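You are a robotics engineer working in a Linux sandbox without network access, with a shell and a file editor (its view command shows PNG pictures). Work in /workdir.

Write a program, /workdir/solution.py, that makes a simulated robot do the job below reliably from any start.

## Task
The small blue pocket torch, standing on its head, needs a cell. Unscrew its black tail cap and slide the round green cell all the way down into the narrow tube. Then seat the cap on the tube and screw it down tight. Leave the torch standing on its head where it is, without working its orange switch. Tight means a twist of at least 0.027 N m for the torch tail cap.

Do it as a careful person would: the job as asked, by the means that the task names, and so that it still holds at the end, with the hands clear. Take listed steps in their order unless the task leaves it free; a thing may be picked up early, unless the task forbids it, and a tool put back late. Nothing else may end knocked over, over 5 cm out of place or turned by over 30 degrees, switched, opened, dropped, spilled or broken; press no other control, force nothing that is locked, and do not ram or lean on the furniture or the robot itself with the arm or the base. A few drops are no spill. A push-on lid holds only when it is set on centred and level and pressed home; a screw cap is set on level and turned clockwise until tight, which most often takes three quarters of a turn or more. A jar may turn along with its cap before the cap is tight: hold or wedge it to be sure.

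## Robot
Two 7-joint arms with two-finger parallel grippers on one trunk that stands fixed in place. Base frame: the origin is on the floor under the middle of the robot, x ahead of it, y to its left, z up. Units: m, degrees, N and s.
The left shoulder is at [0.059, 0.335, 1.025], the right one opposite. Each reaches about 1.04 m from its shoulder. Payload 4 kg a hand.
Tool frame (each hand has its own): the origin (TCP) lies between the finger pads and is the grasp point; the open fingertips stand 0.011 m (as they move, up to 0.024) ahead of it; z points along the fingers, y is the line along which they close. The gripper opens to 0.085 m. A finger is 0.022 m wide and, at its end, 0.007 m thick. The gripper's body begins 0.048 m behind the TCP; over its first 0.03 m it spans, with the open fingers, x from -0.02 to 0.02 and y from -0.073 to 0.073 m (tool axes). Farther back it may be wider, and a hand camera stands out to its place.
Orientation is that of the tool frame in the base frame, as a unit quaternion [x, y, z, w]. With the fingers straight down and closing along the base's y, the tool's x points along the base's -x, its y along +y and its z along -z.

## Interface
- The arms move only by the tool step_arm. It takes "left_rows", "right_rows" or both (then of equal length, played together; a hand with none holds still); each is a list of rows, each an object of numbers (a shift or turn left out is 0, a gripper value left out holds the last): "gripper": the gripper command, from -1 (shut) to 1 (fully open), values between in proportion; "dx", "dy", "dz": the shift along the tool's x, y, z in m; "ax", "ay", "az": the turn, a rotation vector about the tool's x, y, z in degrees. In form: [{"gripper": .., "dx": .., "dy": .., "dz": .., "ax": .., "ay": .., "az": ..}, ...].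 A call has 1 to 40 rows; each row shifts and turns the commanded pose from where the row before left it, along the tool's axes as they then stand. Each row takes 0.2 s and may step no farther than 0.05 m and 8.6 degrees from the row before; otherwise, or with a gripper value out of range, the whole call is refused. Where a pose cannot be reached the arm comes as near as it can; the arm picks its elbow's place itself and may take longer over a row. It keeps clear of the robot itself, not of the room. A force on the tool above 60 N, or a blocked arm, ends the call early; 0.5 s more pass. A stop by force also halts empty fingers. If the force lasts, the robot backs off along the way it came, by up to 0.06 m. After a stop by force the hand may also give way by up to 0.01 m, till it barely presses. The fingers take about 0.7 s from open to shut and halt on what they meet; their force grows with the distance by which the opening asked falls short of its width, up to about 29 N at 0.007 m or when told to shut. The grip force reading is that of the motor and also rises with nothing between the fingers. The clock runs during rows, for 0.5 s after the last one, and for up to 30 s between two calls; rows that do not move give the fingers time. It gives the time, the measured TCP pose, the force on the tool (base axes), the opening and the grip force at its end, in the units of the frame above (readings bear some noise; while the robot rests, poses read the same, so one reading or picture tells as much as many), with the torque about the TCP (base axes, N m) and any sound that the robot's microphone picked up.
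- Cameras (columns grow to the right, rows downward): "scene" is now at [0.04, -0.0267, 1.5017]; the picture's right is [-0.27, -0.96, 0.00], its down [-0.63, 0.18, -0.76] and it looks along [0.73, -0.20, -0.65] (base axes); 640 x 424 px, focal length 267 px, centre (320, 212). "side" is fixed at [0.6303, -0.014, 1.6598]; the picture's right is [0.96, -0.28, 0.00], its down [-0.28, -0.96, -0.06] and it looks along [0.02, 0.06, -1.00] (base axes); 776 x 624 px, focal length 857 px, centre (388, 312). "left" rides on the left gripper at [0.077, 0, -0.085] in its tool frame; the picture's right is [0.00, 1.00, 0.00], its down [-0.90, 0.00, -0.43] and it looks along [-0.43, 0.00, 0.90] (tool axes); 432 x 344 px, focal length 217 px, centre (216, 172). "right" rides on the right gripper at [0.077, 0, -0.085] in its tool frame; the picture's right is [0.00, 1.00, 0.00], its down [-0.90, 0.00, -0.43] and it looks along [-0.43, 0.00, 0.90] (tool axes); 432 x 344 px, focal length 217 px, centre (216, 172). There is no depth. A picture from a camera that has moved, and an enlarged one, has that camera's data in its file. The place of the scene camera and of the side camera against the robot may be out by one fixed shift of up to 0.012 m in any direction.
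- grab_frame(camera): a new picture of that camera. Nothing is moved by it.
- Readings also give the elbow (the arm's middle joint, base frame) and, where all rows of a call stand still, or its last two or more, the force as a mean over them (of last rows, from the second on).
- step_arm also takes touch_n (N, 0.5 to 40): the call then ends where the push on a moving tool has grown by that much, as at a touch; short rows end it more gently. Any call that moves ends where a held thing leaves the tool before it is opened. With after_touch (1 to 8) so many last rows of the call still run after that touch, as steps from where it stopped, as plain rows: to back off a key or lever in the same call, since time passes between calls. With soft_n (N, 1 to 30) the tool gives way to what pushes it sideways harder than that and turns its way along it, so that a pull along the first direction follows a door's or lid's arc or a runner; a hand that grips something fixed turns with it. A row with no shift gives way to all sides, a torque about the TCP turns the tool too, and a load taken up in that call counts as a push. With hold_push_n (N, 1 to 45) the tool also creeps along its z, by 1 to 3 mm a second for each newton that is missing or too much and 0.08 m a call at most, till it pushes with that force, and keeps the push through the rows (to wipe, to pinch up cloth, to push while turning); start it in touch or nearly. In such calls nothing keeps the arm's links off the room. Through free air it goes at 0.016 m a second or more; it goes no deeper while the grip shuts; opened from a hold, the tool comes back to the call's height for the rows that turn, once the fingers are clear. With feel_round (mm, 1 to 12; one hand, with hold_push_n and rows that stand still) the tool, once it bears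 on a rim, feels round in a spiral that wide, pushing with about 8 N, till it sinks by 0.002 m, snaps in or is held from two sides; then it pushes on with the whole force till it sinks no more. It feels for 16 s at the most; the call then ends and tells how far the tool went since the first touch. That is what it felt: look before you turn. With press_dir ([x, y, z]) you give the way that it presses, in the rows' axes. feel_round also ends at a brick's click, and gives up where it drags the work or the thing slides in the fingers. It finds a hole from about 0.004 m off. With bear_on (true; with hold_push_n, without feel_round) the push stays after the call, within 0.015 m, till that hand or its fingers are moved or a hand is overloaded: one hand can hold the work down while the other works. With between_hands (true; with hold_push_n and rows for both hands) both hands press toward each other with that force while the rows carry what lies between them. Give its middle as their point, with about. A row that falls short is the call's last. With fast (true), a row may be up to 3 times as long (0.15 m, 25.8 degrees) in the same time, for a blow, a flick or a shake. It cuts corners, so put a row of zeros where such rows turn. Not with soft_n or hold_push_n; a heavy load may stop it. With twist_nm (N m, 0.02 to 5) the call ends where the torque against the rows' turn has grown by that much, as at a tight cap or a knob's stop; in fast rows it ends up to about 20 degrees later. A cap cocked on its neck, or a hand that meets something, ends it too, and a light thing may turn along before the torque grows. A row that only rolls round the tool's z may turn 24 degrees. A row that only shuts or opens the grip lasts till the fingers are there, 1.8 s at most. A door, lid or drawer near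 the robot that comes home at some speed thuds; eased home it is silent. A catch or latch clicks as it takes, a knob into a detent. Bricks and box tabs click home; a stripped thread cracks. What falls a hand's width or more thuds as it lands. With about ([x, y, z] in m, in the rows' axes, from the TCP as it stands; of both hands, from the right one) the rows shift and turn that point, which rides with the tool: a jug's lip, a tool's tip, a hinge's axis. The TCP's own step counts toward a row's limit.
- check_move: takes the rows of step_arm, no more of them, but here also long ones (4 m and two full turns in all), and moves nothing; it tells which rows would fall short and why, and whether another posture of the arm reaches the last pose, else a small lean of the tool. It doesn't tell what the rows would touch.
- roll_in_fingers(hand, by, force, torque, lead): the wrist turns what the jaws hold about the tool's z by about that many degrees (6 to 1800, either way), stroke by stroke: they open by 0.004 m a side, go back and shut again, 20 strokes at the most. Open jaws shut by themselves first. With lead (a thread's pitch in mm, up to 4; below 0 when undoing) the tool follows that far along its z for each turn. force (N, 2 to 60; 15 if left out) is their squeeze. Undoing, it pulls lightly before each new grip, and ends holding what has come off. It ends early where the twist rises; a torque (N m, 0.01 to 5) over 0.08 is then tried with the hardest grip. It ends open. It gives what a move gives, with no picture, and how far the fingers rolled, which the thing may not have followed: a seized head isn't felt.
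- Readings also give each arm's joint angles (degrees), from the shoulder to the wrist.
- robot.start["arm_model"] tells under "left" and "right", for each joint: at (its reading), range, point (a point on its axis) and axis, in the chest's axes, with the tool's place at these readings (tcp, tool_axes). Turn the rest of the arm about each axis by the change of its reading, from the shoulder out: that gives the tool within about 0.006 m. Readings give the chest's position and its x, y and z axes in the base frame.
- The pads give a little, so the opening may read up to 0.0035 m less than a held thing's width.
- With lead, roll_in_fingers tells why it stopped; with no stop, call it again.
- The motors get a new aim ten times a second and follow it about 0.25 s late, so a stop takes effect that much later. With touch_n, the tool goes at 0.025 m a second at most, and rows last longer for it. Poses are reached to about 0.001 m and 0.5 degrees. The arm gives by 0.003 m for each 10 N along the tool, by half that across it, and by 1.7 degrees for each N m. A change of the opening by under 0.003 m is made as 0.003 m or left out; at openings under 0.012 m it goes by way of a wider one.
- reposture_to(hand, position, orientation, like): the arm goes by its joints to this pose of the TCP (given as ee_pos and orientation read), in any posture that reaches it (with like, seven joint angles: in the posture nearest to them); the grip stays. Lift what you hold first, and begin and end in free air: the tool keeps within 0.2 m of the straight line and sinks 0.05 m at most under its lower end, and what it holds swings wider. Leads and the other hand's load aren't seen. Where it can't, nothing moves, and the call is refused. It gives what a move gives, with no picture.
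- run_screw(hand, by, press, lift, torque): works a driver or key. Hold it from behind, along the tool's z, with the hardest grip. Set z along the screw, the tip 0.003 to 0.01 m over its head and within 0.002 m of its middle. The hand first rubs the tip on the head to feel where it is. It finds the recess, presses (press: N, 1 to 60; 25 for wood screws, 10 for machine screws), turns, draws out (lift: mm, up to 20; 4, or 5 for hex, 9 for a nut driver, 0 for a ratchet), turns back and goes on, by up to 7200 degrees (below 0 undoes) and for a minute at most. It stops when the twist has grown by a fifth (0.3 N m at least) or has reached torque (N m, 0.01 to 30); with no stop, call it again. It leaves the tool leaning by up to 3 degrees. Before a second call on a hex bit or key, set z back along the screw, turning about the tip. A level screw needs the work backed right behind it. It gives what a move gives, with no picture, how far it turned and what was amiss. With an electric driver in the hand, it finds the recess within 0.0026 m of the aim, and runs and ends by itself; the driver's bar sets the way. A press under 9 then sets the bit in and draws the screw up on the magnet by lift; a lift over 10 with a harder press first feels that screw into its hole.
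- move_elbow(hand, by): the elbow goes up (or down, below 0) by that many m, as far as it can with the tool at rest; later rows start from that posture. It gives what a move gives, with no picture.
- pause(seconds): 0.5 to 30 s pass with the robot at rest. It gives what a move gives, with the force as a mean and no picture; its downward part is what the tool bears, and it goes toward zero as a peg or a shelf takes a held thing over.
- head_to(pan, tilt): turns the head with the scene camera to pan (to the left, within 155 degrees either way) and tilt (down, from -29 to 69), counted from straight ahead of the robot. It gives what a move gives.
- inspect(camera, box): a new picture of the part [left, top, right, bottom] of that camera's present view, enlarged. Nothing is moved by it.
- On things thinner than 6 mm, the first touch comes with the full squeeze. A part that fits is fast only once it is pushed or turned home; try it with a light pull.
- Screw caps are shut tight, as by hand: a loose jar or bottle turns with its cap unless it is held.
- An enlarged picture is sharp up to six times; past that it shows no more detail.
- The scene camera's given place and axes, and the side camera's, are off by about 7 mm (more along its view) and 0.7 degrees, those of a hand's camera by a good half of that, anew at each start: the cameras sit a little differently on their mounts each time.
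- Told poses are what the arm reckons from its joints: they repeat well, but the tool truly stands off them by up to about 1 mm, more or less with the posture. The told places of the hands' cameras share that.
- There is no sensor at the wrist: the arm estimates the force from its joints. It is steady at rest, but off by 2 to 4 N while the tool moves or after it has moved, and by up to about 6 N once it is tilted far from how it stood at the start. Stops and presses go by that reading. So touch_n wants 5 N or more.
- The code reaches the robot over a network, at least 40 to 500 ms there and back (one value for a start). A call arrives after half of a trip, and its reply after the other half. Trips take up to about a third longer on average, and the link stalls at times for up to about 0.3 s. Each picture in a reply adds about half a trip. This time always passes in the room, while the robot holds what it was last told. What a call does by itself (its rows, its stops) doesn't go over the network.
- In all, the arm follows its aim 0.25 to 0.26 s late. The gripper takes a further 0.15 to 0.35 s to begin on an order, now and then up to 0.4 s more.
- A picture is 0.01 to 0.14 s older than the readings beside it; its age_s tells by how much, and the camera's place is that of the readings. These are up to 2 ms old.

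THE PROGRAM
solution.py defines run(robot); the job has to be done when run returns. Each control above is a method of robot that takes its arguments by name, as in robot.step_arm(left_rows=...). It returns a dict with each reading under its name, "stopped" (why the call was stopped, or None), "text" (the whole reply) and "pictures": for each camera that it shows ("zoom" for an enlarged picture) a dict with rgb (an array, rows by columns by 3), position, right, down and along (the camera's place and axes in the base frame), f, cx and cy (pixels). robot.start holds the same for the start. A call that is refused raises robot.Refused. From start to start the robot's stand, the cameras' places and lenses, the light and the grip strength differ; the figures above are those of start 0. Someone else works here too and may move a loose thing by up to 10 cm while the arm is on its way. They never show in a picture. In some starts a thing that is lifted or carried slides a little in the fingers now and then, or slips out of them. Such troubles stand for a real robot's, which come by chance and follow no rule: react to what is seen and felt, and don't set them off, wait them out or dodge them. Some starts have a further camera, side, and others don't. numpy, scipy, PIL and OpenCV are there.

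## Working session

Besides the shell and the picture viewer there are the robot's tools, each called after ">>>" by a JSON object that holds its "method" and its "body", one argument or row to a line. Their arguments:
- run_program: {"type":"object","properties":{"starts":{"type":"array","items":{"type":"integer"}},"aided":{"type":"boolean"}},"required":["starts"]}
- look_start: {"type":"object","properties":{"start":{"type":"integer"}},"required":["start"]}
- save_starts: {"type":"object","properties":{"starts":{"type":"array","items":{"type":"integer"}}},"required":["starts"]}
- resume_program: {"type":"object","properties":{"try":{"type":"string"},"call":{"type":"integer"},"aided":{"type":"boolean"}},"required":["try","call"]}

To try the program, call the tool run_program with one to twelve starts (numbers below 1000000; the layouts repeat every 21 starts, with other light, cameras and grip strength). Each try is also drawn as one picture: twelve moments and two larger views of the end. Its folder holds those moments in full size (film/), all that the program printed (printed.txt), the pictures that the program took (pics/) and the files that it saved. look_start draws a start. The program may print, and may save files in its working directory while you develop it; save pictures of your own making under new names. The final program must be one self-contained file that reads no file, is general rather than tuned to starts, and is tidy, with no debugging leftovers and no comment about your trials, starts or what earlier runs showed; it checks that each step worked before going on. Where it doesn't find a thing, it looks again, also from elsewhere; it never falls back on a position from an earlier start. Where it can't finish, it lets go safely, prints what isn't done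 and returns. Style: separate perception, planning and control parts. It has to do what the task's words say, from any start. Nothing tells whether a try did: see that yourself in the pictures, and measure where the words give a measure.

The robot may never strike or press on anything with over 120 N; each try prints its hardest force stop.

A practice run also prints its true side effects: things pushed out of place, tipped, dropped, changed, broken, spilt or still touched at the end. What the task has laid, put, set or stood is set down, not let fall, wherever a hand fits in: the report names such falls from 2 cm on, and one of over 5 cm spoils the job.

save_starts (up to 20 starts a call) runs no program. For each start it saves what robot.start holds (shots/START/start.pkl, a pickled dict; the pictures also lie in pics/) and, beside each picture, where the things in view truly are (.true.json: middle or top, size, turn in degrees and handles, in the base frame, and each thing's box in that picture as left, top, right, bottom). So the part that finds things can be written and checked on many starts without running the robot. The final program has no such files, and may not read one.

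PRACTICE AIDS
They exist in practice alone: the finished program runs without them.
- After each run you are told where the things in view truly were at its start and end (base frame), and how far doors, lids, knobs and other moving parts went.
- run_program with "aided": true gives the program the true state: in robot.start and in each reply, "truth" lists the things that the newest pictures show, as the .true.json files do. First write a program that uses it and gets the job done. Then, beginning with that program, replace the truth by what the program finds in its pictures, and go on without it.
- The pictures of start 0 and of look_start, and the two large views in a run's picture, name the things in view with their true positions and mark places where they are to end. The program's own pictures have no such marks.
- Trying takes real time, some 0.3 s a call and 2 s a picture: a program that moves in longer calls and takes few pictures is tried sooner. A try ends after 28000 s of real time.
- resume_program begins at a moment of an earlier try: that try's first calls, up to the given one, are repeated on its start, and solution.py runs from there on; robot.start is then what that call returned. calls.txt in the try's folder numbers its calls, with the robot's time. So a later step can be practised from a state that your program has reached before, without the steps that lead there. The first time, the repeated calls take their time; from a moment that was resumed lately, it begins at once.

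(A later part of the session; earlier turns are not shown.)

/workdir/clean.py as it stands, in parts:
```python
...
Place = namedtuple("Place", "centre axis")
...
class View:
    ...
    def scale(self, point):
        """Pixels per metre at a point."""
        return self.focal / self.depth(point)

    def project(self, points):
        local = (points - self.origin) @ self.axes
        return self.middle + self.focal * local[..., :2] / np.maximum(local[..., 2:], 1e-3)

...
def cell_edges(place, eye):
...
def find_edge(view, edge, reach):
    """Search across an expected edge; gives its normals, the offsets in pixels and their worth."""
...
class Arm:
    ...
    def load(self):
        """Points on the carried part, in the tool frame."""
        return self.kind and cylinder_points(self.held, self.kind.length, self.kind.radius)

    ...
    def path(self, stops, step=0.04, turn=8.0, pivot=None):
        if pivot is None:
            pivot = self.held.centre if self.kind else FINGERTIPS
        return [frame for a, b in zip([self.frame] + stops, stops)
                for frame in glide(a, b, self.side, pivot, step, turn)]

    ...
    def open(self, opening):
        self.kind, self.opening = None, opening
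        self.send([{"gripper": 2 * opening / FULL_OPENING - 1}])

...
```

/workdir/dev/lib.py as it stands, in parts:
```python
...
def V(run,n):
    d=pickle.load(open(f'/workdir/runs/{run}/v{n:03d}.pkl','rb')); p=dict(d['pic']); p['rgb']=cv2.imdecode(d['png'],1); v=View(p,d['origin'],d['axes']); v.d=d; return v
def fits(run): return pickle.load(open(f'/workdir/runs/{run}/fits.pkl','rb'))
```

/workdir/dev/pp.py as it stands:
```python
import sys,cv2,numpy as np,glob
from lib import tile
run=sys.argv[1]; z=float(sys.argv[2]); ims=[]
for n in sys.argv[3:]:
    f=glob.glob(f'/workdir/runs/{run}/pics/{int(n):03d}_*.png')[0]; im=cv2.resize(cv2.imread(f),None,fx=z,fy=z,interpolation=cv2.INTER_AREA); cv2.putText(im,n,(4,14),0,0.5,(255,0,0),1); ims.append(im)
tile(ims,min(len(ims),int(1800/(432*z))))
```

View /workdir/viz/m.png

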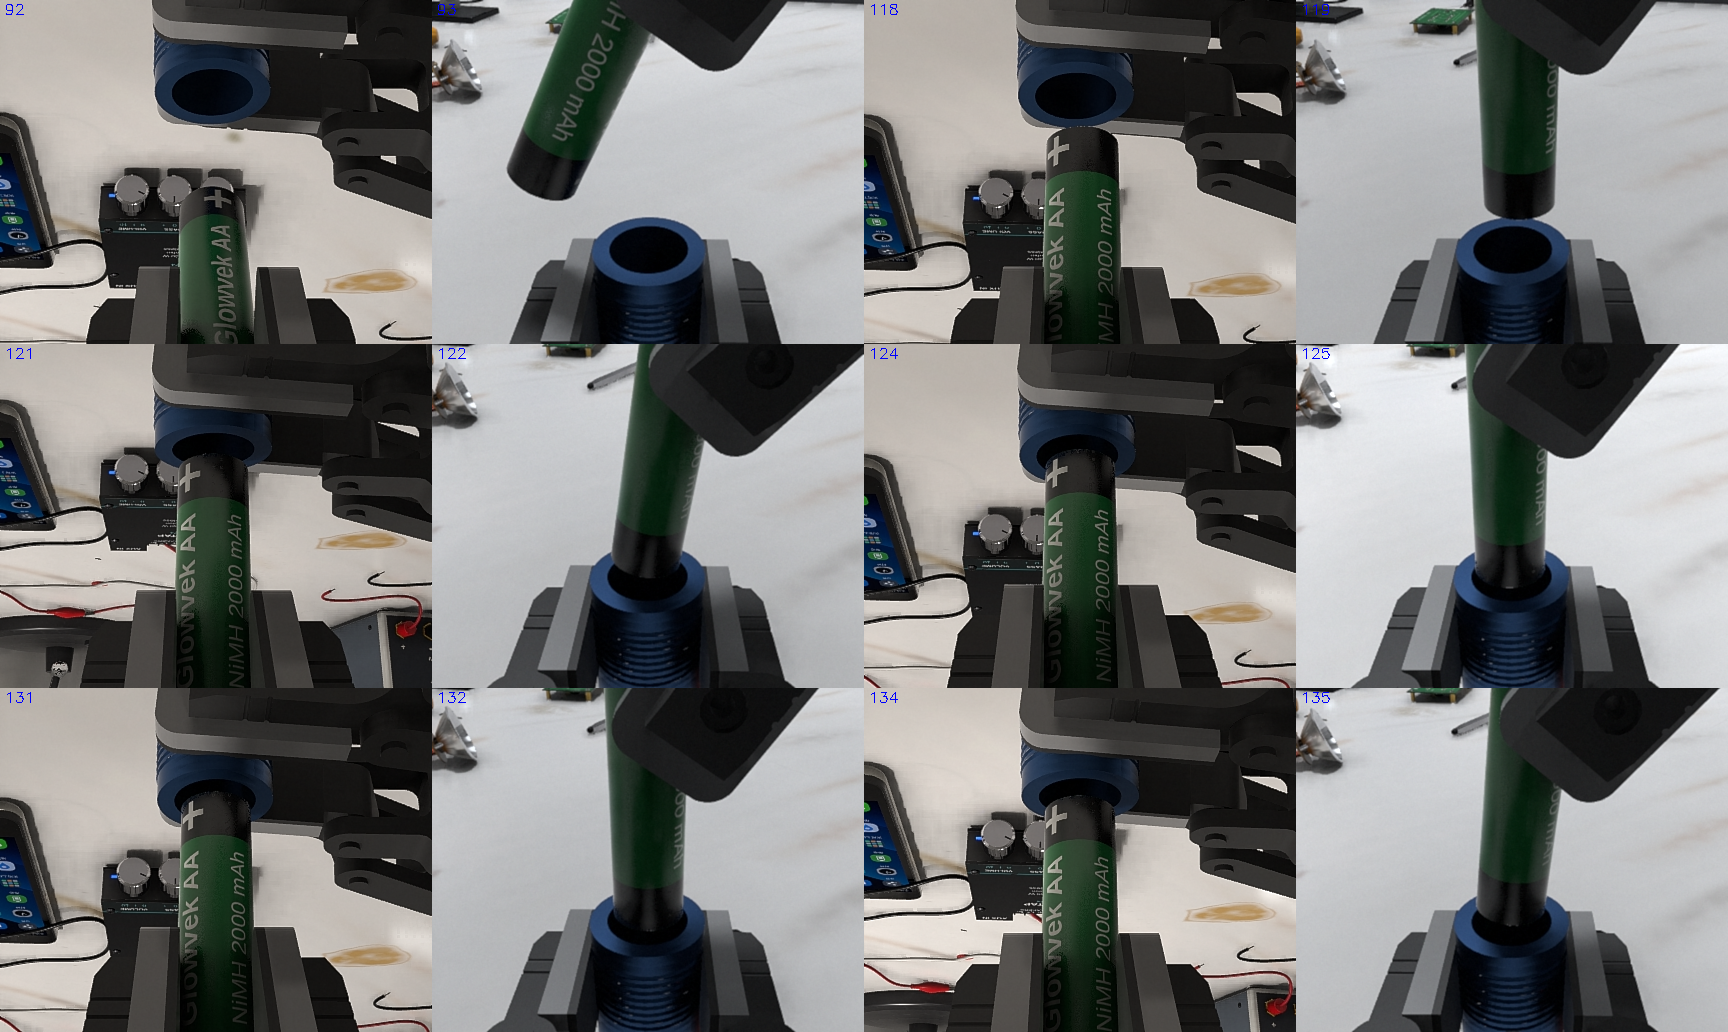

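```bash
cd /workdir; cat runs/026_start8/pics/118_zoom.json; cat > dev/r1.py <<'E'
from lib import *
def P(run,n):
    f=glob.glob(f'/workdir/runs/{run}/pics/{n:03d}_*.png'); f=[x for x in f][0]; j=json.load(open(f[:-3]+'json')); 
    return j,cv2.imread(f)[...,::-1]
E
cd dev; python - <<'E'
from lib import *
# calibrate the band on lying cells
import itertools
res=[]
for run in sorted(os.listdir('/workdir/runs')):
    if not os.path.exists(f'/workdir/runs/{run}/fits.pkl') or int(run[:3])<22: continue
    best={}
    for f in fits(run):
        if f[2]=='cell_edges' and len(f[0])==1 and f[4]>0.55 and abs(f[3][1][2])<0.1 and f[4]>best.get(f[0][0],(0,0,0,0,0))[4]: best[f[0][0]]=f
    for n,f in best.items():
        v=V(run,n); pl=Place(*f[3]); E=cell_edges(pl,v.origin)
        out=[]
        for e in E:
            nn,o,w=find_edge(v,e,0.0025); sc=v.scale(pl.centre)
            # offset along outward
            k=np.sum(nn*(v.project(e.points+1e-4*e.outward)-v.project(e.points)),axis=1)/1e-4
            out.append(1000*np.median((o/k)[w>0.5]) if (w>0.5).any() else np.nan)
        res.append(out); print(run,n,round(f[4],2),np.array(out))
print(np.nanmedian([r for r in res if len(r)==7],axis=0))
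E
```

```text
{"position": [0.6049, 0.0162, 0.9288], "right": [-0.2589, 0.966, 0.0], "down": [0.4762, 0.1276, 0.8701], "along": [0.8403, 0.2253, -0.4931], "f": 731.8, "cx": 199.1, "cy": 165.3, "age_s": 0.025}022_start3 7 0.82 [-0.16 -0.1   1.65 -0.13 -1.83 -0.16 -0.17]
022_start3 17 0.89 [-0.15 -0.34 -0.17 -0.11 -1.66  0.07  0.14]
022_start4 7 0.78 [-0.05 -0.04  1.97 -0.08 -1.88 -0.11 -0.08]
022_start4 21 0.67 [-2.21 -0.06 -1.51 -0.03 -1.98 -0.18 -0.2 ]
022_start4 22 0.71 [-2.48 -0.07 -1.52  0.02 -2.07 -0.12 -0.2 ]
023_start0 7 0.78 [-0.1  -0.07  1.95 -0.1  -1.88 -0.13 -0.14]
023_start0 17 0.88 [-0.14 -0.28 -0.17 -0.08 -1.99 -0.15 -0.19]
023_start1 7 0.78 [-0.16 -0.08  1.91 -0.11 -1.87 -0.14 -0.15]
023_start1 17 0.88 [-0.16 -0.29 -0.21 -0.1  -1.86 -0.3  -0.14]
023_start2 7 0.78 [-0.12 -0.06  1.68 -0.12 -1.79 -0.1  -0.1 ]
023_start2 17 0.88 [-0.19 -0.29 -0.22 -0.06 -1.83 -0.09 -0.08]
023_start5 7 0.78 [-0.11 -0.07  2.16 -0.07 -1.79 -0.1  -0.09]
023_start5 17 0.9 [-0.21 -0.26 -0.25 -0.12 -1.8  -0.25 -0.09]
023_start5 20 0.65 [-0.06 -0.9  -0.11 -0.28 -1.89 -0.31 -0.25]
023_start5 21 0.64 [-0.06 -0.98 -0.07 -0.34 -1.87 -0.22 -0.19]
023_start5 23 0.71 [-0.06 -0.95 -0.13 -0.14 -1.82 -0.12 -0.13]
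024_start3 7 0.81 [-0.16 -0.1   1.95 -0.12 -1.83 -0.17 -0.16]
024_start3 17 0.89 [-0.22 -0.37 -0.15 -0.12 -1.78 -0.09 -0.04]
024_start3 20 0.62 [-0.06 -1.34 -0.1  -0.35 -1.71 -0.49 -0.08]
024_start3 21 0.69 [-0.1  -0.75 -0.17 -0.19 -1.78 -0.04 -0.03]
024_start3 26 0.71 [ 0.01  0.12  0.03 -0.79 -1.81 -0.13 -0.06]
024_start3 27 0.85 [-0.22 -0.17 -0.23 -0.12 -1.81 -0.05 -0.06]
024_start3 28 0.82 [-0.23 -0.19 -0.44 -0.07 -1.8  -0.16 -0.11]
024_start3 29 0.88 [-0.18 -0.33 -0.13 -0.21 -1.9  -0.15 -0.16]
024_start3 30 0.88 [-0.07 -0.09 -0.11 -0.07 -1.89 -0.14 -0.19]
024_start3 31 0.88 [-0.12 -0.13 -0.13 -0.09 -1.96 -0.14 -0.29]
024_start3 32 0.88 [-0.07 -0.08 -0.11 -0.07 -1.87 -0.13 -0.22]
024_start3 33 0.87 [-0.08 -0.08 -0.11 -0.09 -1.87 -0.14 -0.23]
024_start3 34 0.88 [-0.1  -0.11 -0.12 -0.08 -1.89 -0.12 -0.19]
024_start3 35 0.88 [-0.1  -0.09 -0.09 -0.07 -1.85 -0.13 -0.17]
024_start3 36 0.88 [-0.06 -0.07 -0.08 -0.04 -1.89 -0.13 -0.23]
024_start3 37 0.88 [-0.08 -0.09 -0.11 -0.09 -1.88 -0.15 -0.2 ]
024_start3 38 0.88 [-0.08 -0.09 -0.08 -0.05 -1.88 -0.14 -0.2 ]
024_start3 39 0.88 [-0.1  -0.12 -0.11 -0.1  -1.88 -0.13 -0.22]
024_start3 40 0.88 [-0.08 -0.08 -0.08 -0.06 -1.88 -0.12 -0.21]
024_start3 41 0.88 [-0.1  -0.11 -0.11 -0.14 -1.97 -0.14 -0.3 ]
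024_start3 42 0.86 [-0.09 -0.11 -0.1  -0.12 -1.85 -0.13 -0.18]
024_start3 44 0.86 [-0.11 -0.16 -0.12 -0.14 -1.86 -0.14 -0.19]
024_start3 52 0.83 [-0.17 -0.15 -0.35 -0.09 -1.85 -0.31 -0.16]
024_start3 61 0.81 [-0.14 -0.13 -0.3  -0.11 -1.87 -0.24 -0.2 ]
024_start3 70 0.82 [-0.14 -0.14 -0.24 -0.12 -1.83 -0.3  -0.19]
024_start3 79 0.81 [-0.13 -0.12 -0.31 -0.11 -1.92 -0.19 -0.22]
024_start3 88 0.81 [-0.14 -0.14 -0.28 -0.13 -1.87 -0.24 -0.21]
024_start3 97 0.82 [-0.13 -0.14 -0.34 -0.09 -1.87 -0.25 -0.21]
024_start3 106 0.81 [-0.14 -0.15 -0.32 -0.1  -1.88 -0.23 -0.22]
024_start3 115 0.82 [-0.22 -0.14 -0.31 -0.1  -1.84 -0.31 -0.17]
024_start3 124 0.81 [-0.19 -0.14 -0.3  -0.12 -1.87 -0.25 -0.2 ]
024_start3 133 0.82 [-0.17 -0.12 -0.36 -0.12 -1.84 -0.31 -0.18]
024_start3 142 0.79 [-0.25 -0.1  -0.27 -0.1  -1.85 -0.28 -0.21]
024_start4 7 0.78 [-0.05 -0.04  1.92 -0.07 -1.88 -0.11 -0.11]
024_start4 18 0.88 [-0.13 -0.22 -0.13 -0.05 -1.97 -0.07 -0.05]
024_start4 21 0.85 [-0.04  0.   -0.   -0.17 -2.04 -0.17 -0.24]
024_start4 22 0.8 [ 0.02 -0.99 -0.08 -0.09 -1.97 -0.12 -0.12]
024_start4 23 0.68 [-0.04 -1.51 -0.2  -0.16 -1.96 -0.14 -0.14]
024_start4 24 0.76 [-0.02 -0.02  0.01  0.58 -2.02 -0.17 -0.22]
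024_start4 25 0.83 [-0.07 -0.64 -0.05 -0.05 -1.99 -0.15 -0.21]
024_start4 26 0.74 [-0.09 -1.3  -0.06 -0.08 -1.99 -0.08 -0.1 ]
024_start4 29 0.87 [-0.14 -0.16 -0.1  -0.19 -1.95 -0.3  -0.18]
024_start4 30 0.89 [-0.03 -0.06 -0.1  -0.11 -1.92 -0.13 -0.12]
024_start4 31 0.88 [-0.06 -0.05 -0.06 -0.06 -2.02 -0.14 -0.24]
024_start4 32 0.87 [-0.11 -0.13 -0.11 -0.07 -2.01 -0.12 -0.14]
024_start6 8 0.79 [-0.14 -0.09  1.8  -0.09 -1.91 -0.16 -0.22]
024_start6 18 0.78 [-0.15 -0.39 -0.27 -0.16 -1.79 -0.5  -0.1 ]
024_start6 21 0.84 [-0.11 -0.13 -0.17 -0.12 -1.78 -0.42 -0.08]
024_start6 22 0.86 [-0.15 -0.21 -0.14 -0.18 -1.82 -0.07 -0.03]
024_start6 23 0.82 [-0.18 -0.13 -0.4   1.73 -1.89 -0.17 -0.13]
024_start6 25 0.88 [-0.15 -0.23 -0.08 -0.13 -1.93 -0.13 -0.13]
024_start6 26 0.88 [-0.15 -0.22 -0.11 -0.15 -1.88 -0.14 -0.13]
024_start6 27 0.73 [-0.06 -0.59 -0.1  -0.04 -1.91 -0.1  -0.15]
024_start6 28 0.72 [-0.06 -0.61 -0.08 -0.03 -1.93 -0.13 -0.18]
024_start6 29 0.72 [-0.06 -0.62 -0.1  -0.04 -1.93 -0.12 -0.19]
024_start6 30 0.74 [-0.07 -0.53 -0.1  -0.05 -1.91 -0.12 -0.12]
024_start6 31 0.7 [-0.06 -0.61 -0.09 -0.05 -1.95 -0.13 -0.2 ]
024_start6 32 0.75 [-0.07 -0.53 -0.09 -0.04 -1.97 -0.13 -0.22]
024_start6 33 0.73 [-0.07 -0.6  -0.08 -0.04 -1.92 -0.13 -0.17]
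024_start6 34 0.72 [-0.06 -0.61 -0.09 -0.04 -1.95 -0.13 -0.22]
024_start6 35 0.7 [-0.06 -0.62 -0.08 -0.02 -1.93 -0.13 -0.2 ]
024_start6 36 0.7 [-0.07 -0.59 -0.09 -0.08 -1.94 -0.11 -0.2 ]
024_start6 37 0.72 [-0.06 -0.66 -0.08 -0.04 -1.93 -0.13 -0.19]
024_start6 38 0.72 [-0.06 -0.62 -0.09 -0.06 -1.96 -0.15 -0.23]
024_start6 39 0.72 [-0.08 -0.55 -0.08 -0.07 -1.96 -0.12 -0.21]
024_start6 40 0.73 [-0.06 -0.53 -0.1  -0.06 -1.93 -0.12 -0.18]
024_start6 42 0.7 [-0.06 -0.62 -0.07 -0.01 -1.96 -0.12 -0.21]
024_start6 43 0.71 [-0.07 -0.59 -0.08 -0.04 -1.93 -0.13 -0.19]
024_start6 44 0.74 [-0.06 -0.62 -0.09 -0.08 -1.95 -0.12 -0.2 ]
024_start6 45 0.74 [-0.07 -0.58 -0.09 -0.07 -1.93 -0.11 -0.16]
024_start6 46 0.72 [-0.08 -0.59 -0.09 -0.06 -1.98 -0.13 -0.23]
024_start6 47 0.72 [-0.08 -0.59 -0.11 -0.1  -2.08 -0.13 -0.38]
024_start6 48 0.7 [-0.06 -0.59 -0.1  -0.04 -1.96 -0.13 -0.2 ]
024_start6 49 0.73 [-0.08 -0.59 -0.08 -0.06 -1.99 -0.12 -0.27]
024_start6 50 0.72 [-0.06 -0.6  -0.09 -0.04 -1.93 -0.13 -0.21]
024_start6 51 0.73 [-0.08 -0.59 -0.08 -0.07 -1.93 -0.14 -0.21]
024_start6 52 0.73 [-0.08 -0.51 -0.07 -0.05 -1.93 -0.1  -0.15]
024_start6 53 0.74 [-0.06 -0.61 -0.11 -0.06 -1.95 -0.14 -0.22]
024_start6 54 0.7 [-0.06 -0.57 -0.08 -0.04 -1.9  -0.1  -0.15]
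024_start6 55 0.74 [-0.06 -0.53 -0.08 -0.04 -1.91 -0.12 -0.18]
024_start6 56 0.73 [-0.07 -0.49 -0.07 -0.04 -1.88 -0.11 -0.13]
024_start6 57 0.73 [-0.05 -0.63 -0.08 -0.04 -1.95 -0.12 -0.21]
024_start6 59 0.7 [-0.05 -0.67 -0.08 -0.01 -1.92 -0.13 -0.21]
024_start6 60 0.7 [-0.06 -0.55 -0.07 -0.03 -1.94 -0.14 -0.18]
024_start6 61 0.74 [-0.07 -0.5  -0.07 -0.04 -1.91 -0.11 -0.14]
024_start6 62 0.72 [-0.06 -0.59 -0.09 -0.04 -1.94 -0.13 -0.22]
024_start6 63 0.72 [-0.06 -0.6  -0.08 -0.03 -1.93 -0.12 -0.19]
024_start6 64 0.71 [-0.06 -0.52 -0.1  -0.06 -1.93 -0.12 -0.2 ]
024_start6 65 0.7 [-0.07 -0.64 -0.08 -0.03 -1.98 -0.12 -0.24]
024_start6 66 0.72 [-0.07 -0.61 -0.08 -0.07 -1.94 -0.14 -0.21]
024_start6 67 0.72 [-0.07 -0.56 -0.09 -0.04 -1.92 -0.13 -0.17]
024_start6 68 0.73 [-0.07 -0.56 -0.1  -0.07 -1.94 -0.13 -0.2 ]
024_start6 69 0.72 [-0.06 -0.53 -0.08 -0.03 -1.91 -0.12 -0.17]
024_start6 70 0.73 [-0.05 -0.57 -0.08 -0.02 -1.92 -0.15 -0.18]
024_start6 71 0.75 [-0.07 -0.5  -0.09 -0.04 -1.88 -0.11 -0.15]
024_start6 72 0.74 [-0.08 -0.56 -0.1  -0.09 -1.92 -0.12 -0.18]
024_start6 73 0.72 [-0.06 -0.64 -0.09 -0.06 -1.95 -0.15 -0.2 ]
024_start6 74 0.73 [-0.06 -0.59 -0.09 -0.03 -1.93 -0.11 -0.17]
024_start6 76 0.74 [-0.06 -0.58 -0.09 -0.07 -1.96 -0.13 -0.22]
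024_start6 77 0.73 [-0.06 -0.59 -0.08 -0.03 -1.92 -0.11 -0.15]
024_start6 78 0.71 [-0.06 -0.64 -0.08 -0.04 -1.97 -0.13 -0.22]
024_start6 79 0.74 [-0.08 -0.6  -0.08 -0.05 -1.96 -0.12 -0.21]
024_start6 80 0.73 [-0.08 -0.63 -0.08 -0.07 -1.95 -0.15 -0.23]
024_start6 81 0.74 [-0.06 -0.54 -0.07 -0.02 -1.93 -0.14 -0.2 ]
024_start6 82 0.72 [-0.07 -0.54 -0.07 -0.03 -1.92 -0.11 -0.18]
024_start6 83 0.69 [-0.09 -0.61 -0.09 -0.05 -1.93 -0.14 -0.19]
024_start6 84 0.71 [-0.08 -0.55 -0.07 -0.05 -1.93 -0.14 -0.21]
024_start6 85 0.74 [-0.06 -0.56 -0.07 -0.07 -1.95 -0.13 -0.17]
024_start6 86 0.71 [-0.07 -0.54 -0.07 -0.04 -1.93 -0.11 -0.17]
024_start6 87 0.75 [-0.07 -0.61 -0.07 -0.04 -1.94 -0.14 -0.2 ]
024_start6 88 0.71 [-0.07 -0.6  -0.09 -0.03 -1.92 -0.12 -0.16]
024_start6 89 0.71 [-0.06 -0.55 -0.08 -0.03 -1.95 -0.12 -0.2 ]
024_start6 90 0.73 [-0.06 -0.5  -0.1  -0.03 -1.91 -0.12 -0.17]
024_start6 91 0.72 [-0.07 -0.53 -0.09 -0.02 -1.95 -0.13 -0.21]
024_start6 93 0.72 [-0.06 -0.62 -0.08 -0.04 -1.93 -0.11 -0.18]
024_start6 94 0.75 [-0.07 -0.51 -0.06 -0.04 -1.89 -0.12 -0.17]
024_start6 95 0.72 [-0.07 -0.51 -0.07 -0.05 -1.92 -0.11 -0.16]
024_start6 96 0.76 [-0.08 -0.54 -0.09 -0.08 -1.92 -0.13 -0.18]
024_start6 97 0.73 [-0.07 -0.54 -0.08 -0.05 -1.94 -0.13 -0.18]
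024_start6 98 0.69 [-0.06 -0.64 -0.08 -0.04 -1.96 -0.12 -0.21]
024_start6 99 0.72 [-0.07 -0.59 -0.08 -0.07 -1.96 -0.14 -0.23]
024_start6 100 0.73 [-0.05 -0.58 -0.11 -0.07 -1.94 -0.13 -0.21]
024_start6 101 0.71 [-0.07 -0.61 -0.07 -0.03 -1.94 -0.13 -0.21]
024_start6 102 0.73 [-0.06 -0.55 -0.07 -0.04 -1.92 -0.1  -0.14]
024_start6 103 0.72 [-0.07 -0.59 -0.07 -0.04 -1.95 -0.12 -0.19]
024_start6 104 0.72 [-0.06 -0.58 -0.09 -0.05 -1.98 -0.12 -0.26]
024_start6 105 0.74 [-0.08 -0.51 -0.09 -0.07 -1.96 -0.15 -0.21]
024_start6 106 0.74 [-0.06 -0.62 -0.08 -0.03 -1.94 -0.13 -0.19]
024_start6 107 0.74 [-0.08 -0.5  -0.08 -0.05 -1.94 -0.13 -0.2 ]
024_start6 108 0.71 [-0.06 -0.59 -0.05  0.01 -1.92 -0.13 -0.17]
024_start6 110 0.72 [-0.06 -0.61 -0.09 -0.04 -1.93 -0.12 -0.19]
024_start6 111 0.75 [-0.07 -0.52 -0.08 -0.05 -1.96 -0.14 -0.22]
024_start6 112 0.72 [-0.06 -0.57 -0.08 -0.05 -1.94 -0.14 -0.21]
024_start6 113 0.69 [-0.04 -0.66 -0.09 -0.03 -1.95 -0.14 -0.21]
024_start6 114 0.71 [-0.07 -0.51 -0.07 -0.05 -1.95 -0.12 -0.17]
024_start6 115 0.72 [-0.08 -0.55 -0.1  -0.06 -1.95 -0.14 -0.21]
024_start6 116 0.75 [-0.06 -0.55 -0.08 -0.03 -1.89 -0.12 -0.14]
024_start6 117 0.73 [-0.06 -0.59 -0.09 -0.04 -1.97 -0.12 -0.21]
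024_start6 118 0.73 [-0.07 -0.54 -0.08 -0.06 -1.95 -0.12 -0.2 ]
024_start6 119 0.71 [-0.07 -0.62 -0.1  -0.07 -1.95 -0.15 -0.21]
024_start6 120 0.74 [-0.07 -0.55 -0.07 -0.05 -1.95 -0.13 -0.18]
024_start6 121 0.74 [-0.08 -0.52 -0.09 -0.06 -1.92 -0.11 -0.21]
024_start6 122 0.73 [-0.08 -0.51 -0.06 -0.03 -1.91 -0.11 -0.15]
024_start6 123 0.73 [-0.08 -0.52 -0.08 -0.03 -1.93 -0.11 -0.17]
024_start6 124 0.74 [-0.06 -0.6  -0.09 -0.04 -1.92 -0.12 -0.17]
024_start6 125 0.7 [-0.08 -0.68 -0.08 -0.03 -2.04 -0.13 -0.29]
024_start6 127 0.75 [-0.06 -0.51 -0.08 -0.04 -1.89 -0.1  -0.14]
024_start6 128 0.69 [-0.06 -0.65 -0.07 -0.03 -1.93 -0.13 -0.21]
024_start6 129 0.74 [-0.08 -0.53 -0.1  -0.07 -1.96 -0.12 -0.19]
024_start6 130 0.75 [-0.06 -0.49 -0.06 -0.03 -1.93 -0.1  -0.14]
024_start6 131 0.74 [-0.07 -0.54 -0.08 -0.09 -1.95 -0.14 -0.2 ]
024_start6 132 0.71 [-0.06 -0.62 -0.07 -0.03 -1.97 -0.13 -0.24]
024_start6 133 0.73 [-0.07 -0.56 -0.09 -0.04 -1.95 -0.14 -0.2 ]
024_start6 134 0.73 [-0.06 -0.57 -0.09 -0.03 -1.97 -0.14 -0.22]
024_start6 135 0.71 [-0.08 -0.59 -0.08 -0.03 -1.94 -0.11 -0.17]
024_start6 136 0.71 [-0.06 -0.61 -0.08 -0.05 -1.92 -0.14 -0.19]
024_start6 137 0.73 [-0.06 -0.62 -0.08 -0.05 -1.93 -0.16 -0.19]
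024_start6 138 0.73 [-0.05 -0.61 -0.08 -0.02 -1.91 -0.11 -0.16]
024_start6 139 0.71 [-0.07 -0.55 -0.08 -0.05 -1.95 -0.15 -0.2 ]
024_start6 140 0.87 [-0.09 -0.13 -0.06 -0.04 -1.88 -0.07 -0.11]
024_start6 141 0.87 [-0.08 -0.14 -0.12 -0.06 -1.9  -0.12 -0.16]
024_start6 142 0.86 [-0.1  -0.12 -0.09 -0.03 -1.92 -0.1  -0.14]
024_start6 144 0.86 [-0.06 -0.21 -0.06 -0.02 -1.9  -0.1  -0.12]
024_start6 145 0.84 [-0.05 -0.04 -2.47 -0.02 -1.91 -0.12 -0.17]
024_start6 146 0.84 [-0.06 -0.06 -1.3  -0.02 -1.91 -0.12 -0.18]
024_start6 147 0.86 [-0.09 -0.12 -0.07 -0.07 -1.91 -0.09 -0.14]
024_start6 148 0.86 [-0.08 -0.1  -0.08 -0.05 -1.95 -0.14 -0.21]
024_start6 149 0.84 [-0.06 -0.06 -1.27 -0.02 -1.93 -0.12 -0.18]
024_start6 150 0.86 [-0.07 -0.07 -2.5  -0.03 -1.89 -0.1  -0.13]
024_start6 151 0.86 [-0.08 -0.09 -0.07 -0.07 -1.93 -0.11 -0.15]
024_start6 152 0.86 [-0.06 -0.09 -0.08 -0.03 -1.91 -0.09 -0.13]
024_start6 153 0.86 [-0.05 -0.06 -0.07 -0.03 -1.9  -0.1  -0.13]
024_start6 154 0.84 [-0.05 -0.08 -0.1  -0.03 -1.92 -0.12 -0.17]
024_start6 155 0.64 [-0.85 -0.06 -0.27 -0.05 -1.94 -0.12 -0.19]
024_start6 156 0.65 [-0.95 -0.07 -0.32 -0.05 -1.94 -0.13 -0.17]
024_start6 157 0.63 [-1.92 -0.05 -1.14 -0.03 -1.95 -0.15 -0.2 ]
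024_start6 158 0.61 [-1.89 -0.03 -1.04 -0.04 -1.94 -0.14 -0.16]
024_start6 159 0.87 [-0.08 -0.1  -0.07 -0.04 -1.91 -0.09 -0.13]
024_start6 161 0.88 [-0.09 -0.12 -0.08 -0.02 -1.94 -0.13 -0.2 ]
024_start6 162 0.87 [-0.07 -0.09 -0.06 -0.04 -1.89 -0.11 -0.16]
024_start6 163 0.88 [-0.08 -0.1  -0.05 -0.03 -1.95 -0.14 -0.21]
024_start6 164 0.88 [-0.04 -0.06 -0.07 -0.04 -1.92 -0.13 -0.2 ]
024_start6 165 0.84 [-0.12 -0.11 -0.09 -0.07 -1.97 -0.17 -0.23]
024_start6 166 0.87 [-0.1  -0.11 -0.08 -0.07 -1.93 -0.14 -0.18]
024_start6 167 0.87 [-0.1  -0.1  -0.08 -0.07 -1.95 -0.12 -0.19]
024_start6 168 0.88 [-0.04 -0.06 -0.05 -0.04 -1.94 -0.11 -0.19]
024_start6 169 0.87 [-0.09 -0.09 -0.07 -0.05 -1.94 -0.14 -0.19]
024_start6 170 0.88 [-0.08 -0.1  -0.06 -0.05 -1.96 -0.11 -0.2 ]
024_start6 171 0.87 [-0.08 -0.1  -0.07 -0.03 -1.92 -0.13 -0.18]
024_start6 172 0.88 [-0.06 -0.08 -0.07 -0.05 -1.92 -0.1  -0.16]
024_start6 173 0.87 [-0.06 -0.09 -0.1  -0.05 -1.89 -0.11 -0.13]
024_start6 174 0.87 [-0.08 -0.09 -0.08 -0.06 -1.93 -0.12 -0.17]
024_start6 175 0.88 [-0.03 -0.07 -0.05 -0.01 -1.89 -0.12 -0.17]
024_start6 176 0.88 [-0.07 -0.11 -0.06  0.01 -1.92 -0.1  -0.16]
024_start6 178 0.87 [-0.1  -0.09 -0.07 -0.04 -1.92 -0.12 -0.18]
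024_start6 179 0.87 [-0.07 -0.1  -0.06 -0.02 -1.91 -0.11 -0.15]
024_start6 180 0.87 [-0.06 -0.09 -0.08 -0.04 -1.91 -0.1  -0.14]
024_start6 181 0.88 [-0.05 -0.08 -0.05 -0.03 -1.94 -0.12 -0.18]
024_start6 182 0.88 [-0.04 -0.07 -0.08 -0.03 -1.9  -0.1  -0.14]
024_start6 183 0.87 [-0.09 -0.11 -0.06 -0.04 -1.9  -0.12 -0.13]
024_start6 184 0.88 [-0.06 -0.07 -0.06 -0.03 -1.92 -0.12 -0.17]
024_start6 185 0.87 [-0.07 -0.08 -0.11 -0.02 -1.93 -0.13 -0.18]
024_start6 186 0.87 [-0.02 -0.07 -0.08 -0.01 -1.85 -0.07 -0.09]
024_start6 187 0.88 [-0.07 -0.09 -0.06 -0.03 -1.91 -0.11 -0.16]
024_start6 188 0.87 [-0.07 -0.09 -0.11 -0.04 -1.9  -0.1  -0.14]
024_start6 189 0.87 [-0.06 -0.1  -0.09 -0.04 -1.94 -0.13 -0.2 ]
024_start6 190 0.88 [-0.04 -0.07 -0.09 -0.06 -1.9  -0.1  -0.14]
024_start6 191 0.88 [-0.06 -0.09 -0.05 -0.04 -1.88 -0.1  -0.14]
024_start6 192 0.87 [-0.07 -0.1  -0.07 -0.02 -1.9  -0.09 -0.14]
024_start6 193 0.87 [-0.06 -0.08 -0.06 -0.03 -1.93 -0.1  -0.14]
024_start6 195 0.87 [-0.06 -0.08 -0.05 -0.01 -1.88 -0.13 -0.15]
024_start6 196 0.88 [-0.06 -0.07 -0.05 -0.04 -1.92 -0.1  -0.16]
024_start6 197 0.88 [-0.08 -0.11 -0.07 -0.02 -1.9  -0.09 -0.14]
024_start6 198 0.81 [-0.08 -0.07 -2.01 -0.04 -1.9  -0.1  -0.13]
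024_start6 199 0.76 [-0.09 -0.06 -1.89 -0.02 -1.88 -0.1  -0.13]
024_start6 200 0.76 [-0.09 -0.06 -1.85 -0.05 -1.91 -0.13 -0.19]
024_start6 201 0.77 [-0.11 -0.07 -1.82 -0.05 -1.91 -0.12 -0.18]
024_start6 202 0.78 [-0.13 -0.06 -1.88 -0.05 -1.9  -0.12 -0.16]
024_start6 203 0.78 [-0.07 -0.05 -1.81 -0.06 -1.95 -0.12 -0.18]
024_start6 204 0.78 [-0.11 -0.07 -1.89 -0.06 -1.95 -0.12 -0.19]
024_start6 205 0.78 [-0.12 -0.07 -1.87 -0.06 -1.91 -0.13 -0.17]
024_start6 206 0.78 [-0.13 -0.08 -1.88 -0.07 -1.91 -0.13 -0.17]
024_start6 207 0.76 [-0.08 -0.06 -1.79 -0.05 -1.94 -0.12 -0.16]
024_start6 208 0.77 [-0.1  -0.06 -1.91 -0.06 -1.95 -0.12 -0.21]
024_start6 209 0.76 [-0.08 -0.04 -1.85 -0.04 -1.91 -0.12 -0.16]
024_start6 210 0.78 [-0.07 -0.04 -1.85 -0.03 -1.92 -0.11 -0.16]
024_start6 212 0.78 [-0.13 -0.06 -0.98 -0.05 -1.97 -0.16 -0.22]
024_start6 213 0.77 [-0.09 -0.06 -1.86 -0.07 -1.93 -0.13 -0.18]
024_start6 214 0.78 [-0.12 -0.06 -1.86 -0.04 -1.92 -0.12 -0.19]
024_start6 215 0.78 [-0.09 -0.06 -1.85 -0.05 -1.91 -0.11 -0.14]
024_start6 216 0.77 [-0.1  -0.04 -1.84 -0.04 -1.94 -0.13 -0.17]
024_start6 217 0.79 [-0.13 -0.08 -1.87 -0.05 -1.91 -0.11 -0.19]
024_start6 218 0.78 [-0.12 -0.06 -1.83 -0.06 -1.89 -0.11 -0.14]
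024_start6 219 0.77 [-0.12 -0.05 -1.79 -0.03 -1.94 -0.16 -0.19]
024_start6 220 0.76 [-0.11 -0.09 -1.88 -0.06 -1.91 -0.11 -0.16]
024_start6 221 0.77 [-0.14 -0.07 -1.87 -0.05 -1.93 -0.12 -0.21]
024_start6 222 0.78 [-0.15 -0.08 -1.85 -0.05 -1.94 -0.13 -0.18]
024_start6 223 0.77 [-0.11 -0.08 -1.87 -0.06 -1.95 -0.14 -0.2 ]
024_start6 224 0.77 [-0.12 -0.07 -1.87 -0.06 -1.96 -0.12 -0.2 ]
024_start6 225 0.77 [-0.14 -0.07 -1.87 -0.04 -1.91 -0.1  -0.16]
024_start6 226 0.77 [-0.11 -0.07 -1.88 -0.06 -1.96 -0.13 -0.22]
024_start6 227 0.78 [-0.14 -0.08 -0.95 -0.06 -1.96 -0.13 -0.22]
024_start7 7 0.79 [-0.1  -0.05  1.92 -0.1  -1.87 -0.17 -0.17]
024_start7 17 0.88 [-0.15 -0.25 -0.12 -0.06 -1.72  0.06  0.18]
024_start7 20 0.85 [-0.17 -0.33 -0.19 -0.09 -1.86 -0.06 -0.05]
024_start7 21 0.86 [-0.14 -0.3  -0.14 -0.09 -1.72  0.06  0.17]
025_start3 8 0.82 [-0.15 -0.1   1.64 -0.12 -1.81 -0.15 -0.15]
025_start3 21 0.59 [-1.44 -0.03 -0.77 -0.05 -1.74 -0.4  -0.1 ]
025_start3 23 0.57 [-1.39 -0.03 -0.79 -0.01 -1.82 -0.31 -0.16]
025_start3 26 0.59 [-2.65 -0.05 -1.72 -0.04 -1.93 -0.08 -0.21]
025_start3 28 0.59 [-2.64 -0.05 -1.72 -0.04 -1.95 -0.08 -0.23]
025_start3 32 0.61 [ 0.01  0.2   0.05   nan -1.78 -0.29 -0.13]
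025_start3 33 0.56 [-1.63 -0.08 -0.97  0.   -1.86 -0.06 -0.13]
025_start3 40 0.6 [-1.87 -0.12 -1.05  0.05 -1.75 -0.    0.01]
025_start3 45 0.57 [-1.63 -0.06 -1.94  0.04 -1.67 -0.58 -0.1 ]
025_start3 68 0.66 [-1.09 -0.06 -1.87  0.05 -1.96 -0.27 -0.27]
025_start3 78 0.68 [-0.06 -0.16 -0.2  -0.15 -1.73 -0.73 -0.12]
025_start3 86 0.59 [-0.15 -0.71  0.03 -0.62 -1.98 -0.19 -0.18]
025_start3 88 0.62 [-0.21 -0.71  0.03 -0.63 -2.01 -0.18 -0.21]
025_start3 96 0.59 [-0.17 -0.73  0.05 -0.67 -2.   -0.27 -0.15]
025_start3 98 0.63 [-0.23 -0.6   0.03 -0.78 -2.02 -0.2  -0.11]
025_start3 106 0.62 [-0.19 -0.69  0.05 -0.71 -1.99 -0.16 -0.12]
025_start4 8 0.78 [-0.09 -0.05  2.28 -0.09 -1.87 -0.1  -0.08]
025_start4 22 0.84 [-0.03 -0.05 -0.07 -0.06 -1.87 -0.14 -0.07]
025_start4 23 0.75 [-0.12 -1.12  0.03   nan -1.88 -0.17 -0.13]
025_start4 24 0.78 [-0.16 -0.13 -0.16 -0.13 -1.89 -0.17 -0.12]
025_start4 25 0.85 [-0.05 -0.17 -1.43 -0.04 -1.99 -0.08 -0.09]
025_start4 28 0.83 [-0.08 -0.08 -0.03  0.   -1.95 -0.31 -0.12]
025_start4 29 0.87 [ 0.01 -0.03 -0.07 -0.01 -2.01 -0.13 -0.13]
025_start4 30 0.82 [-0.09 -0.11 -0.04 -0.13 -1.94 -0.14 -0.07]
025_start4 31 0.87 [-0.12 -0.16 -0.27 -0.07 -2.03 -0.12 -0.18]
025_start4 34 0.85 [-0.14 -0.13 -0.22 -0.09 -2.02 -0.25 -0.25]
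025_start4 35 0.87 [-0.12 -0.11 -0.2  -0.08 -2.05 -0.11 -0.17]
025_start6 9 0.78 [-0.17 -0.09  2.12 -0.11 -1.92 -0.16 -0.25]
025_start6 22 0.59 [-1.74 -0.03 -1.08 -0.02 -1.81 -0.31 -0.11]
025_start6 24 0.59 [-1.71 -0.03 -1.05 -0.02 -1.92 -0.23 -0.2 ]
025_start6 27 0.79 [-0.25 -0.09 -0.31 -0.09 -1.77 -0.5  -0.07]
025_start6 28 0.62 [-2.55 -0.02 -1.67 -0.03 -1.91 -0.12 -0.14]
025_start6 31 0.76 [-0.25 -0.25 -0.32 -0.1  -2.16 -0.12 -0.48]
025_start6 32 0.75 [-0.09 -0.33 -0.05 -0.44 -1.93 -0.2  -0.13]
025_start6 33 0.84 [-0.1  -0.07 -0.04 -0.07 -1.8  -0.08 -0.03]
025_start6 34 0.73 [-0.12 -1.84 -0.13 -0.15 -1.69 -0.7  -0.04]
025_start7 8 0.79 [-0.05 -0.04  2.23 -0.1  -1.88 -0.15 -0.17]
025_start7 18 0.88 [-0.13 -0.28 -0.1  -0.07 -1.75  0.05  0.14]
025_start7 21 0.85 [-0.2  -0.16 -1.46 -0.11 -1.91 -0.2  -0.19]
025_start7 22 0.82 [-0.14 -0.16 -0.18 -0.06 -1.6   0.08  0.34]
025_start7 25 0.63 [-2.01 -0.02 -1.12 -0.01 -1.9  -0.17 -0.18]
025_start7 26 0.61 [-1.56 -0.11 -0.82 -0.03 -1.69  0.07  0.2 ]
027_start8 9 0.82 [-0.07 -0.05 -0.19 -0.1  -2.07 -0.17 -0.35]
027_start8 19 0.88 [-0.12 -0.2  -0.13 -0.07 -2.02 -0.11 -0.14]
027_start8 27 0.64 [-0.03 -0.01 -0.35 -0.06 -1.86 -0.5  -0.11]
027_start9 8 0.78 [-0.11 -0.06  1.96 -0.07 -1.69 -0.01 -0.01]
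027_start9 21 0.62 [-0.68 -0.1  -0.31 -0.11 -1.73 -0.43 -0.12]
027_start9 22 0.66 [-1.9  -0.02 -0.28 -0.12 -1.73 -0.1  -0.06]
[-0.08 -0.14 -0.09 -0.05 -1.92 -0.13 -0.18]
```

```bash
cd /workdir; sed -n 88,200p runs/026_start9/calls.txt | awk '{printf "%s:%s:%s ",$1,$2,substr($4,1,4)}'; echo; ls runs/026_start9/pics | grep png | sed 's/_zoom.png//' | tr '\n' ' '
```

```text
88:129.5:step 89:129.8:insp 90:130.2:insp 91:133.1:step 92:134.7:step 93:136.1:step 94:136.4:insp 95:136.8:insp 96:137.7:chec 97:142.3:step 98:142.6:insp 99:144.2:step 100:146.2:step 101:148.3:step 102:149.4:step 103:149.8:chec 104:152.9:step 105:153.1:insp 106:153.6:insp 107:155.2:step 108:155.5:insp 109:155.9:insp 110:157.3:step 111:158.7:step 112:160.1:step 113:160.4:insp 114:160.9:insp 115:161.4:chec 116:162.7:step 117:164.8:step 118:166.4:step 119:168.1:step 120:169.5:step 121:169.9:chec 122:172.8:step 123:174.2:step 124:175.6:step 125:177.0:step 126:177.3:insp 127:179.1:step 128:180.6:step 129:180.9:insp 130:181.8:chec 131:183.3:step 132:183.7:insp 133:185.2:step 134:187.0:step 135:188.7:step 136:189.7:step 137:190.2:chec 138:193.7:step 139:194.1:insp 140:194.5:insp 141:196.0:step 142:196.3:insp 143:196.7:insp 144:198.2:step 145:198.4:insp 146:198.9:insp 147:200.7:step 148:202.1:step 149:203.5:step 150:203.9:chec 151:206.8:step 152:208.6:step 153:210.1:step 154:211.4:step 155:212.8:step 156:213.2:insp 157:215.1:step 158:216.5:step 159:216.8:insp 160:217.8:chec 161:219.2:step 162:219.5:insp 163:221.2:step 164:222.9:step 165:224.3:step 166:225.3:step 167:225.8:chec 168:228.8:step 169:229.1:insp 170:229.6:insp 171:231.1:step 172:231.3:insp 173:231.8:insp 174:233.2:step 175:234.6:step 176:236.0:step 177:236.3:insp 178:236.7:insp 179:237.3:chec 180:238.5:step 181:240.7:step 182:242.3:step 183:245.1:step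 184:246.3:step 185:249.1:step 186:250.6:step 187:253.4:step 188:254.6:step 189:257.5:step 190:259.6:step 191:262.4:step 192:263.8:step 193:266.8:step 194:268.3:step 195:271.1:step 196:272.5:step 197:275.4:step 198:276.8:step 199:277.1:insp 200:277.6:insp 
000_left.png 000_right.png 000_scene.png 000_side.png 001 002 004 008 009_right.png 012_right.png 016_right.png 017 022 025 027 029 033 034 074 075 076 080 081 084 088 091 092 096 105 106 108 109 114 115 119 127 128 130 131 136 137 151 154 157 165 166 168 169 172 173 184 187 190 198 199 201 202 207 208 232 233 235 236 238 239 241 242 244 245 247 248 250 252 254 255 257 258 262 263 265 266 269 270 273 274 279 
```

```bash
cd /workdir/dev; python pp.py 026_start9 1 127 128 130 131 136 137 165 166 168 169 172 173 201 202 207 208
```

```text
(no output)
```

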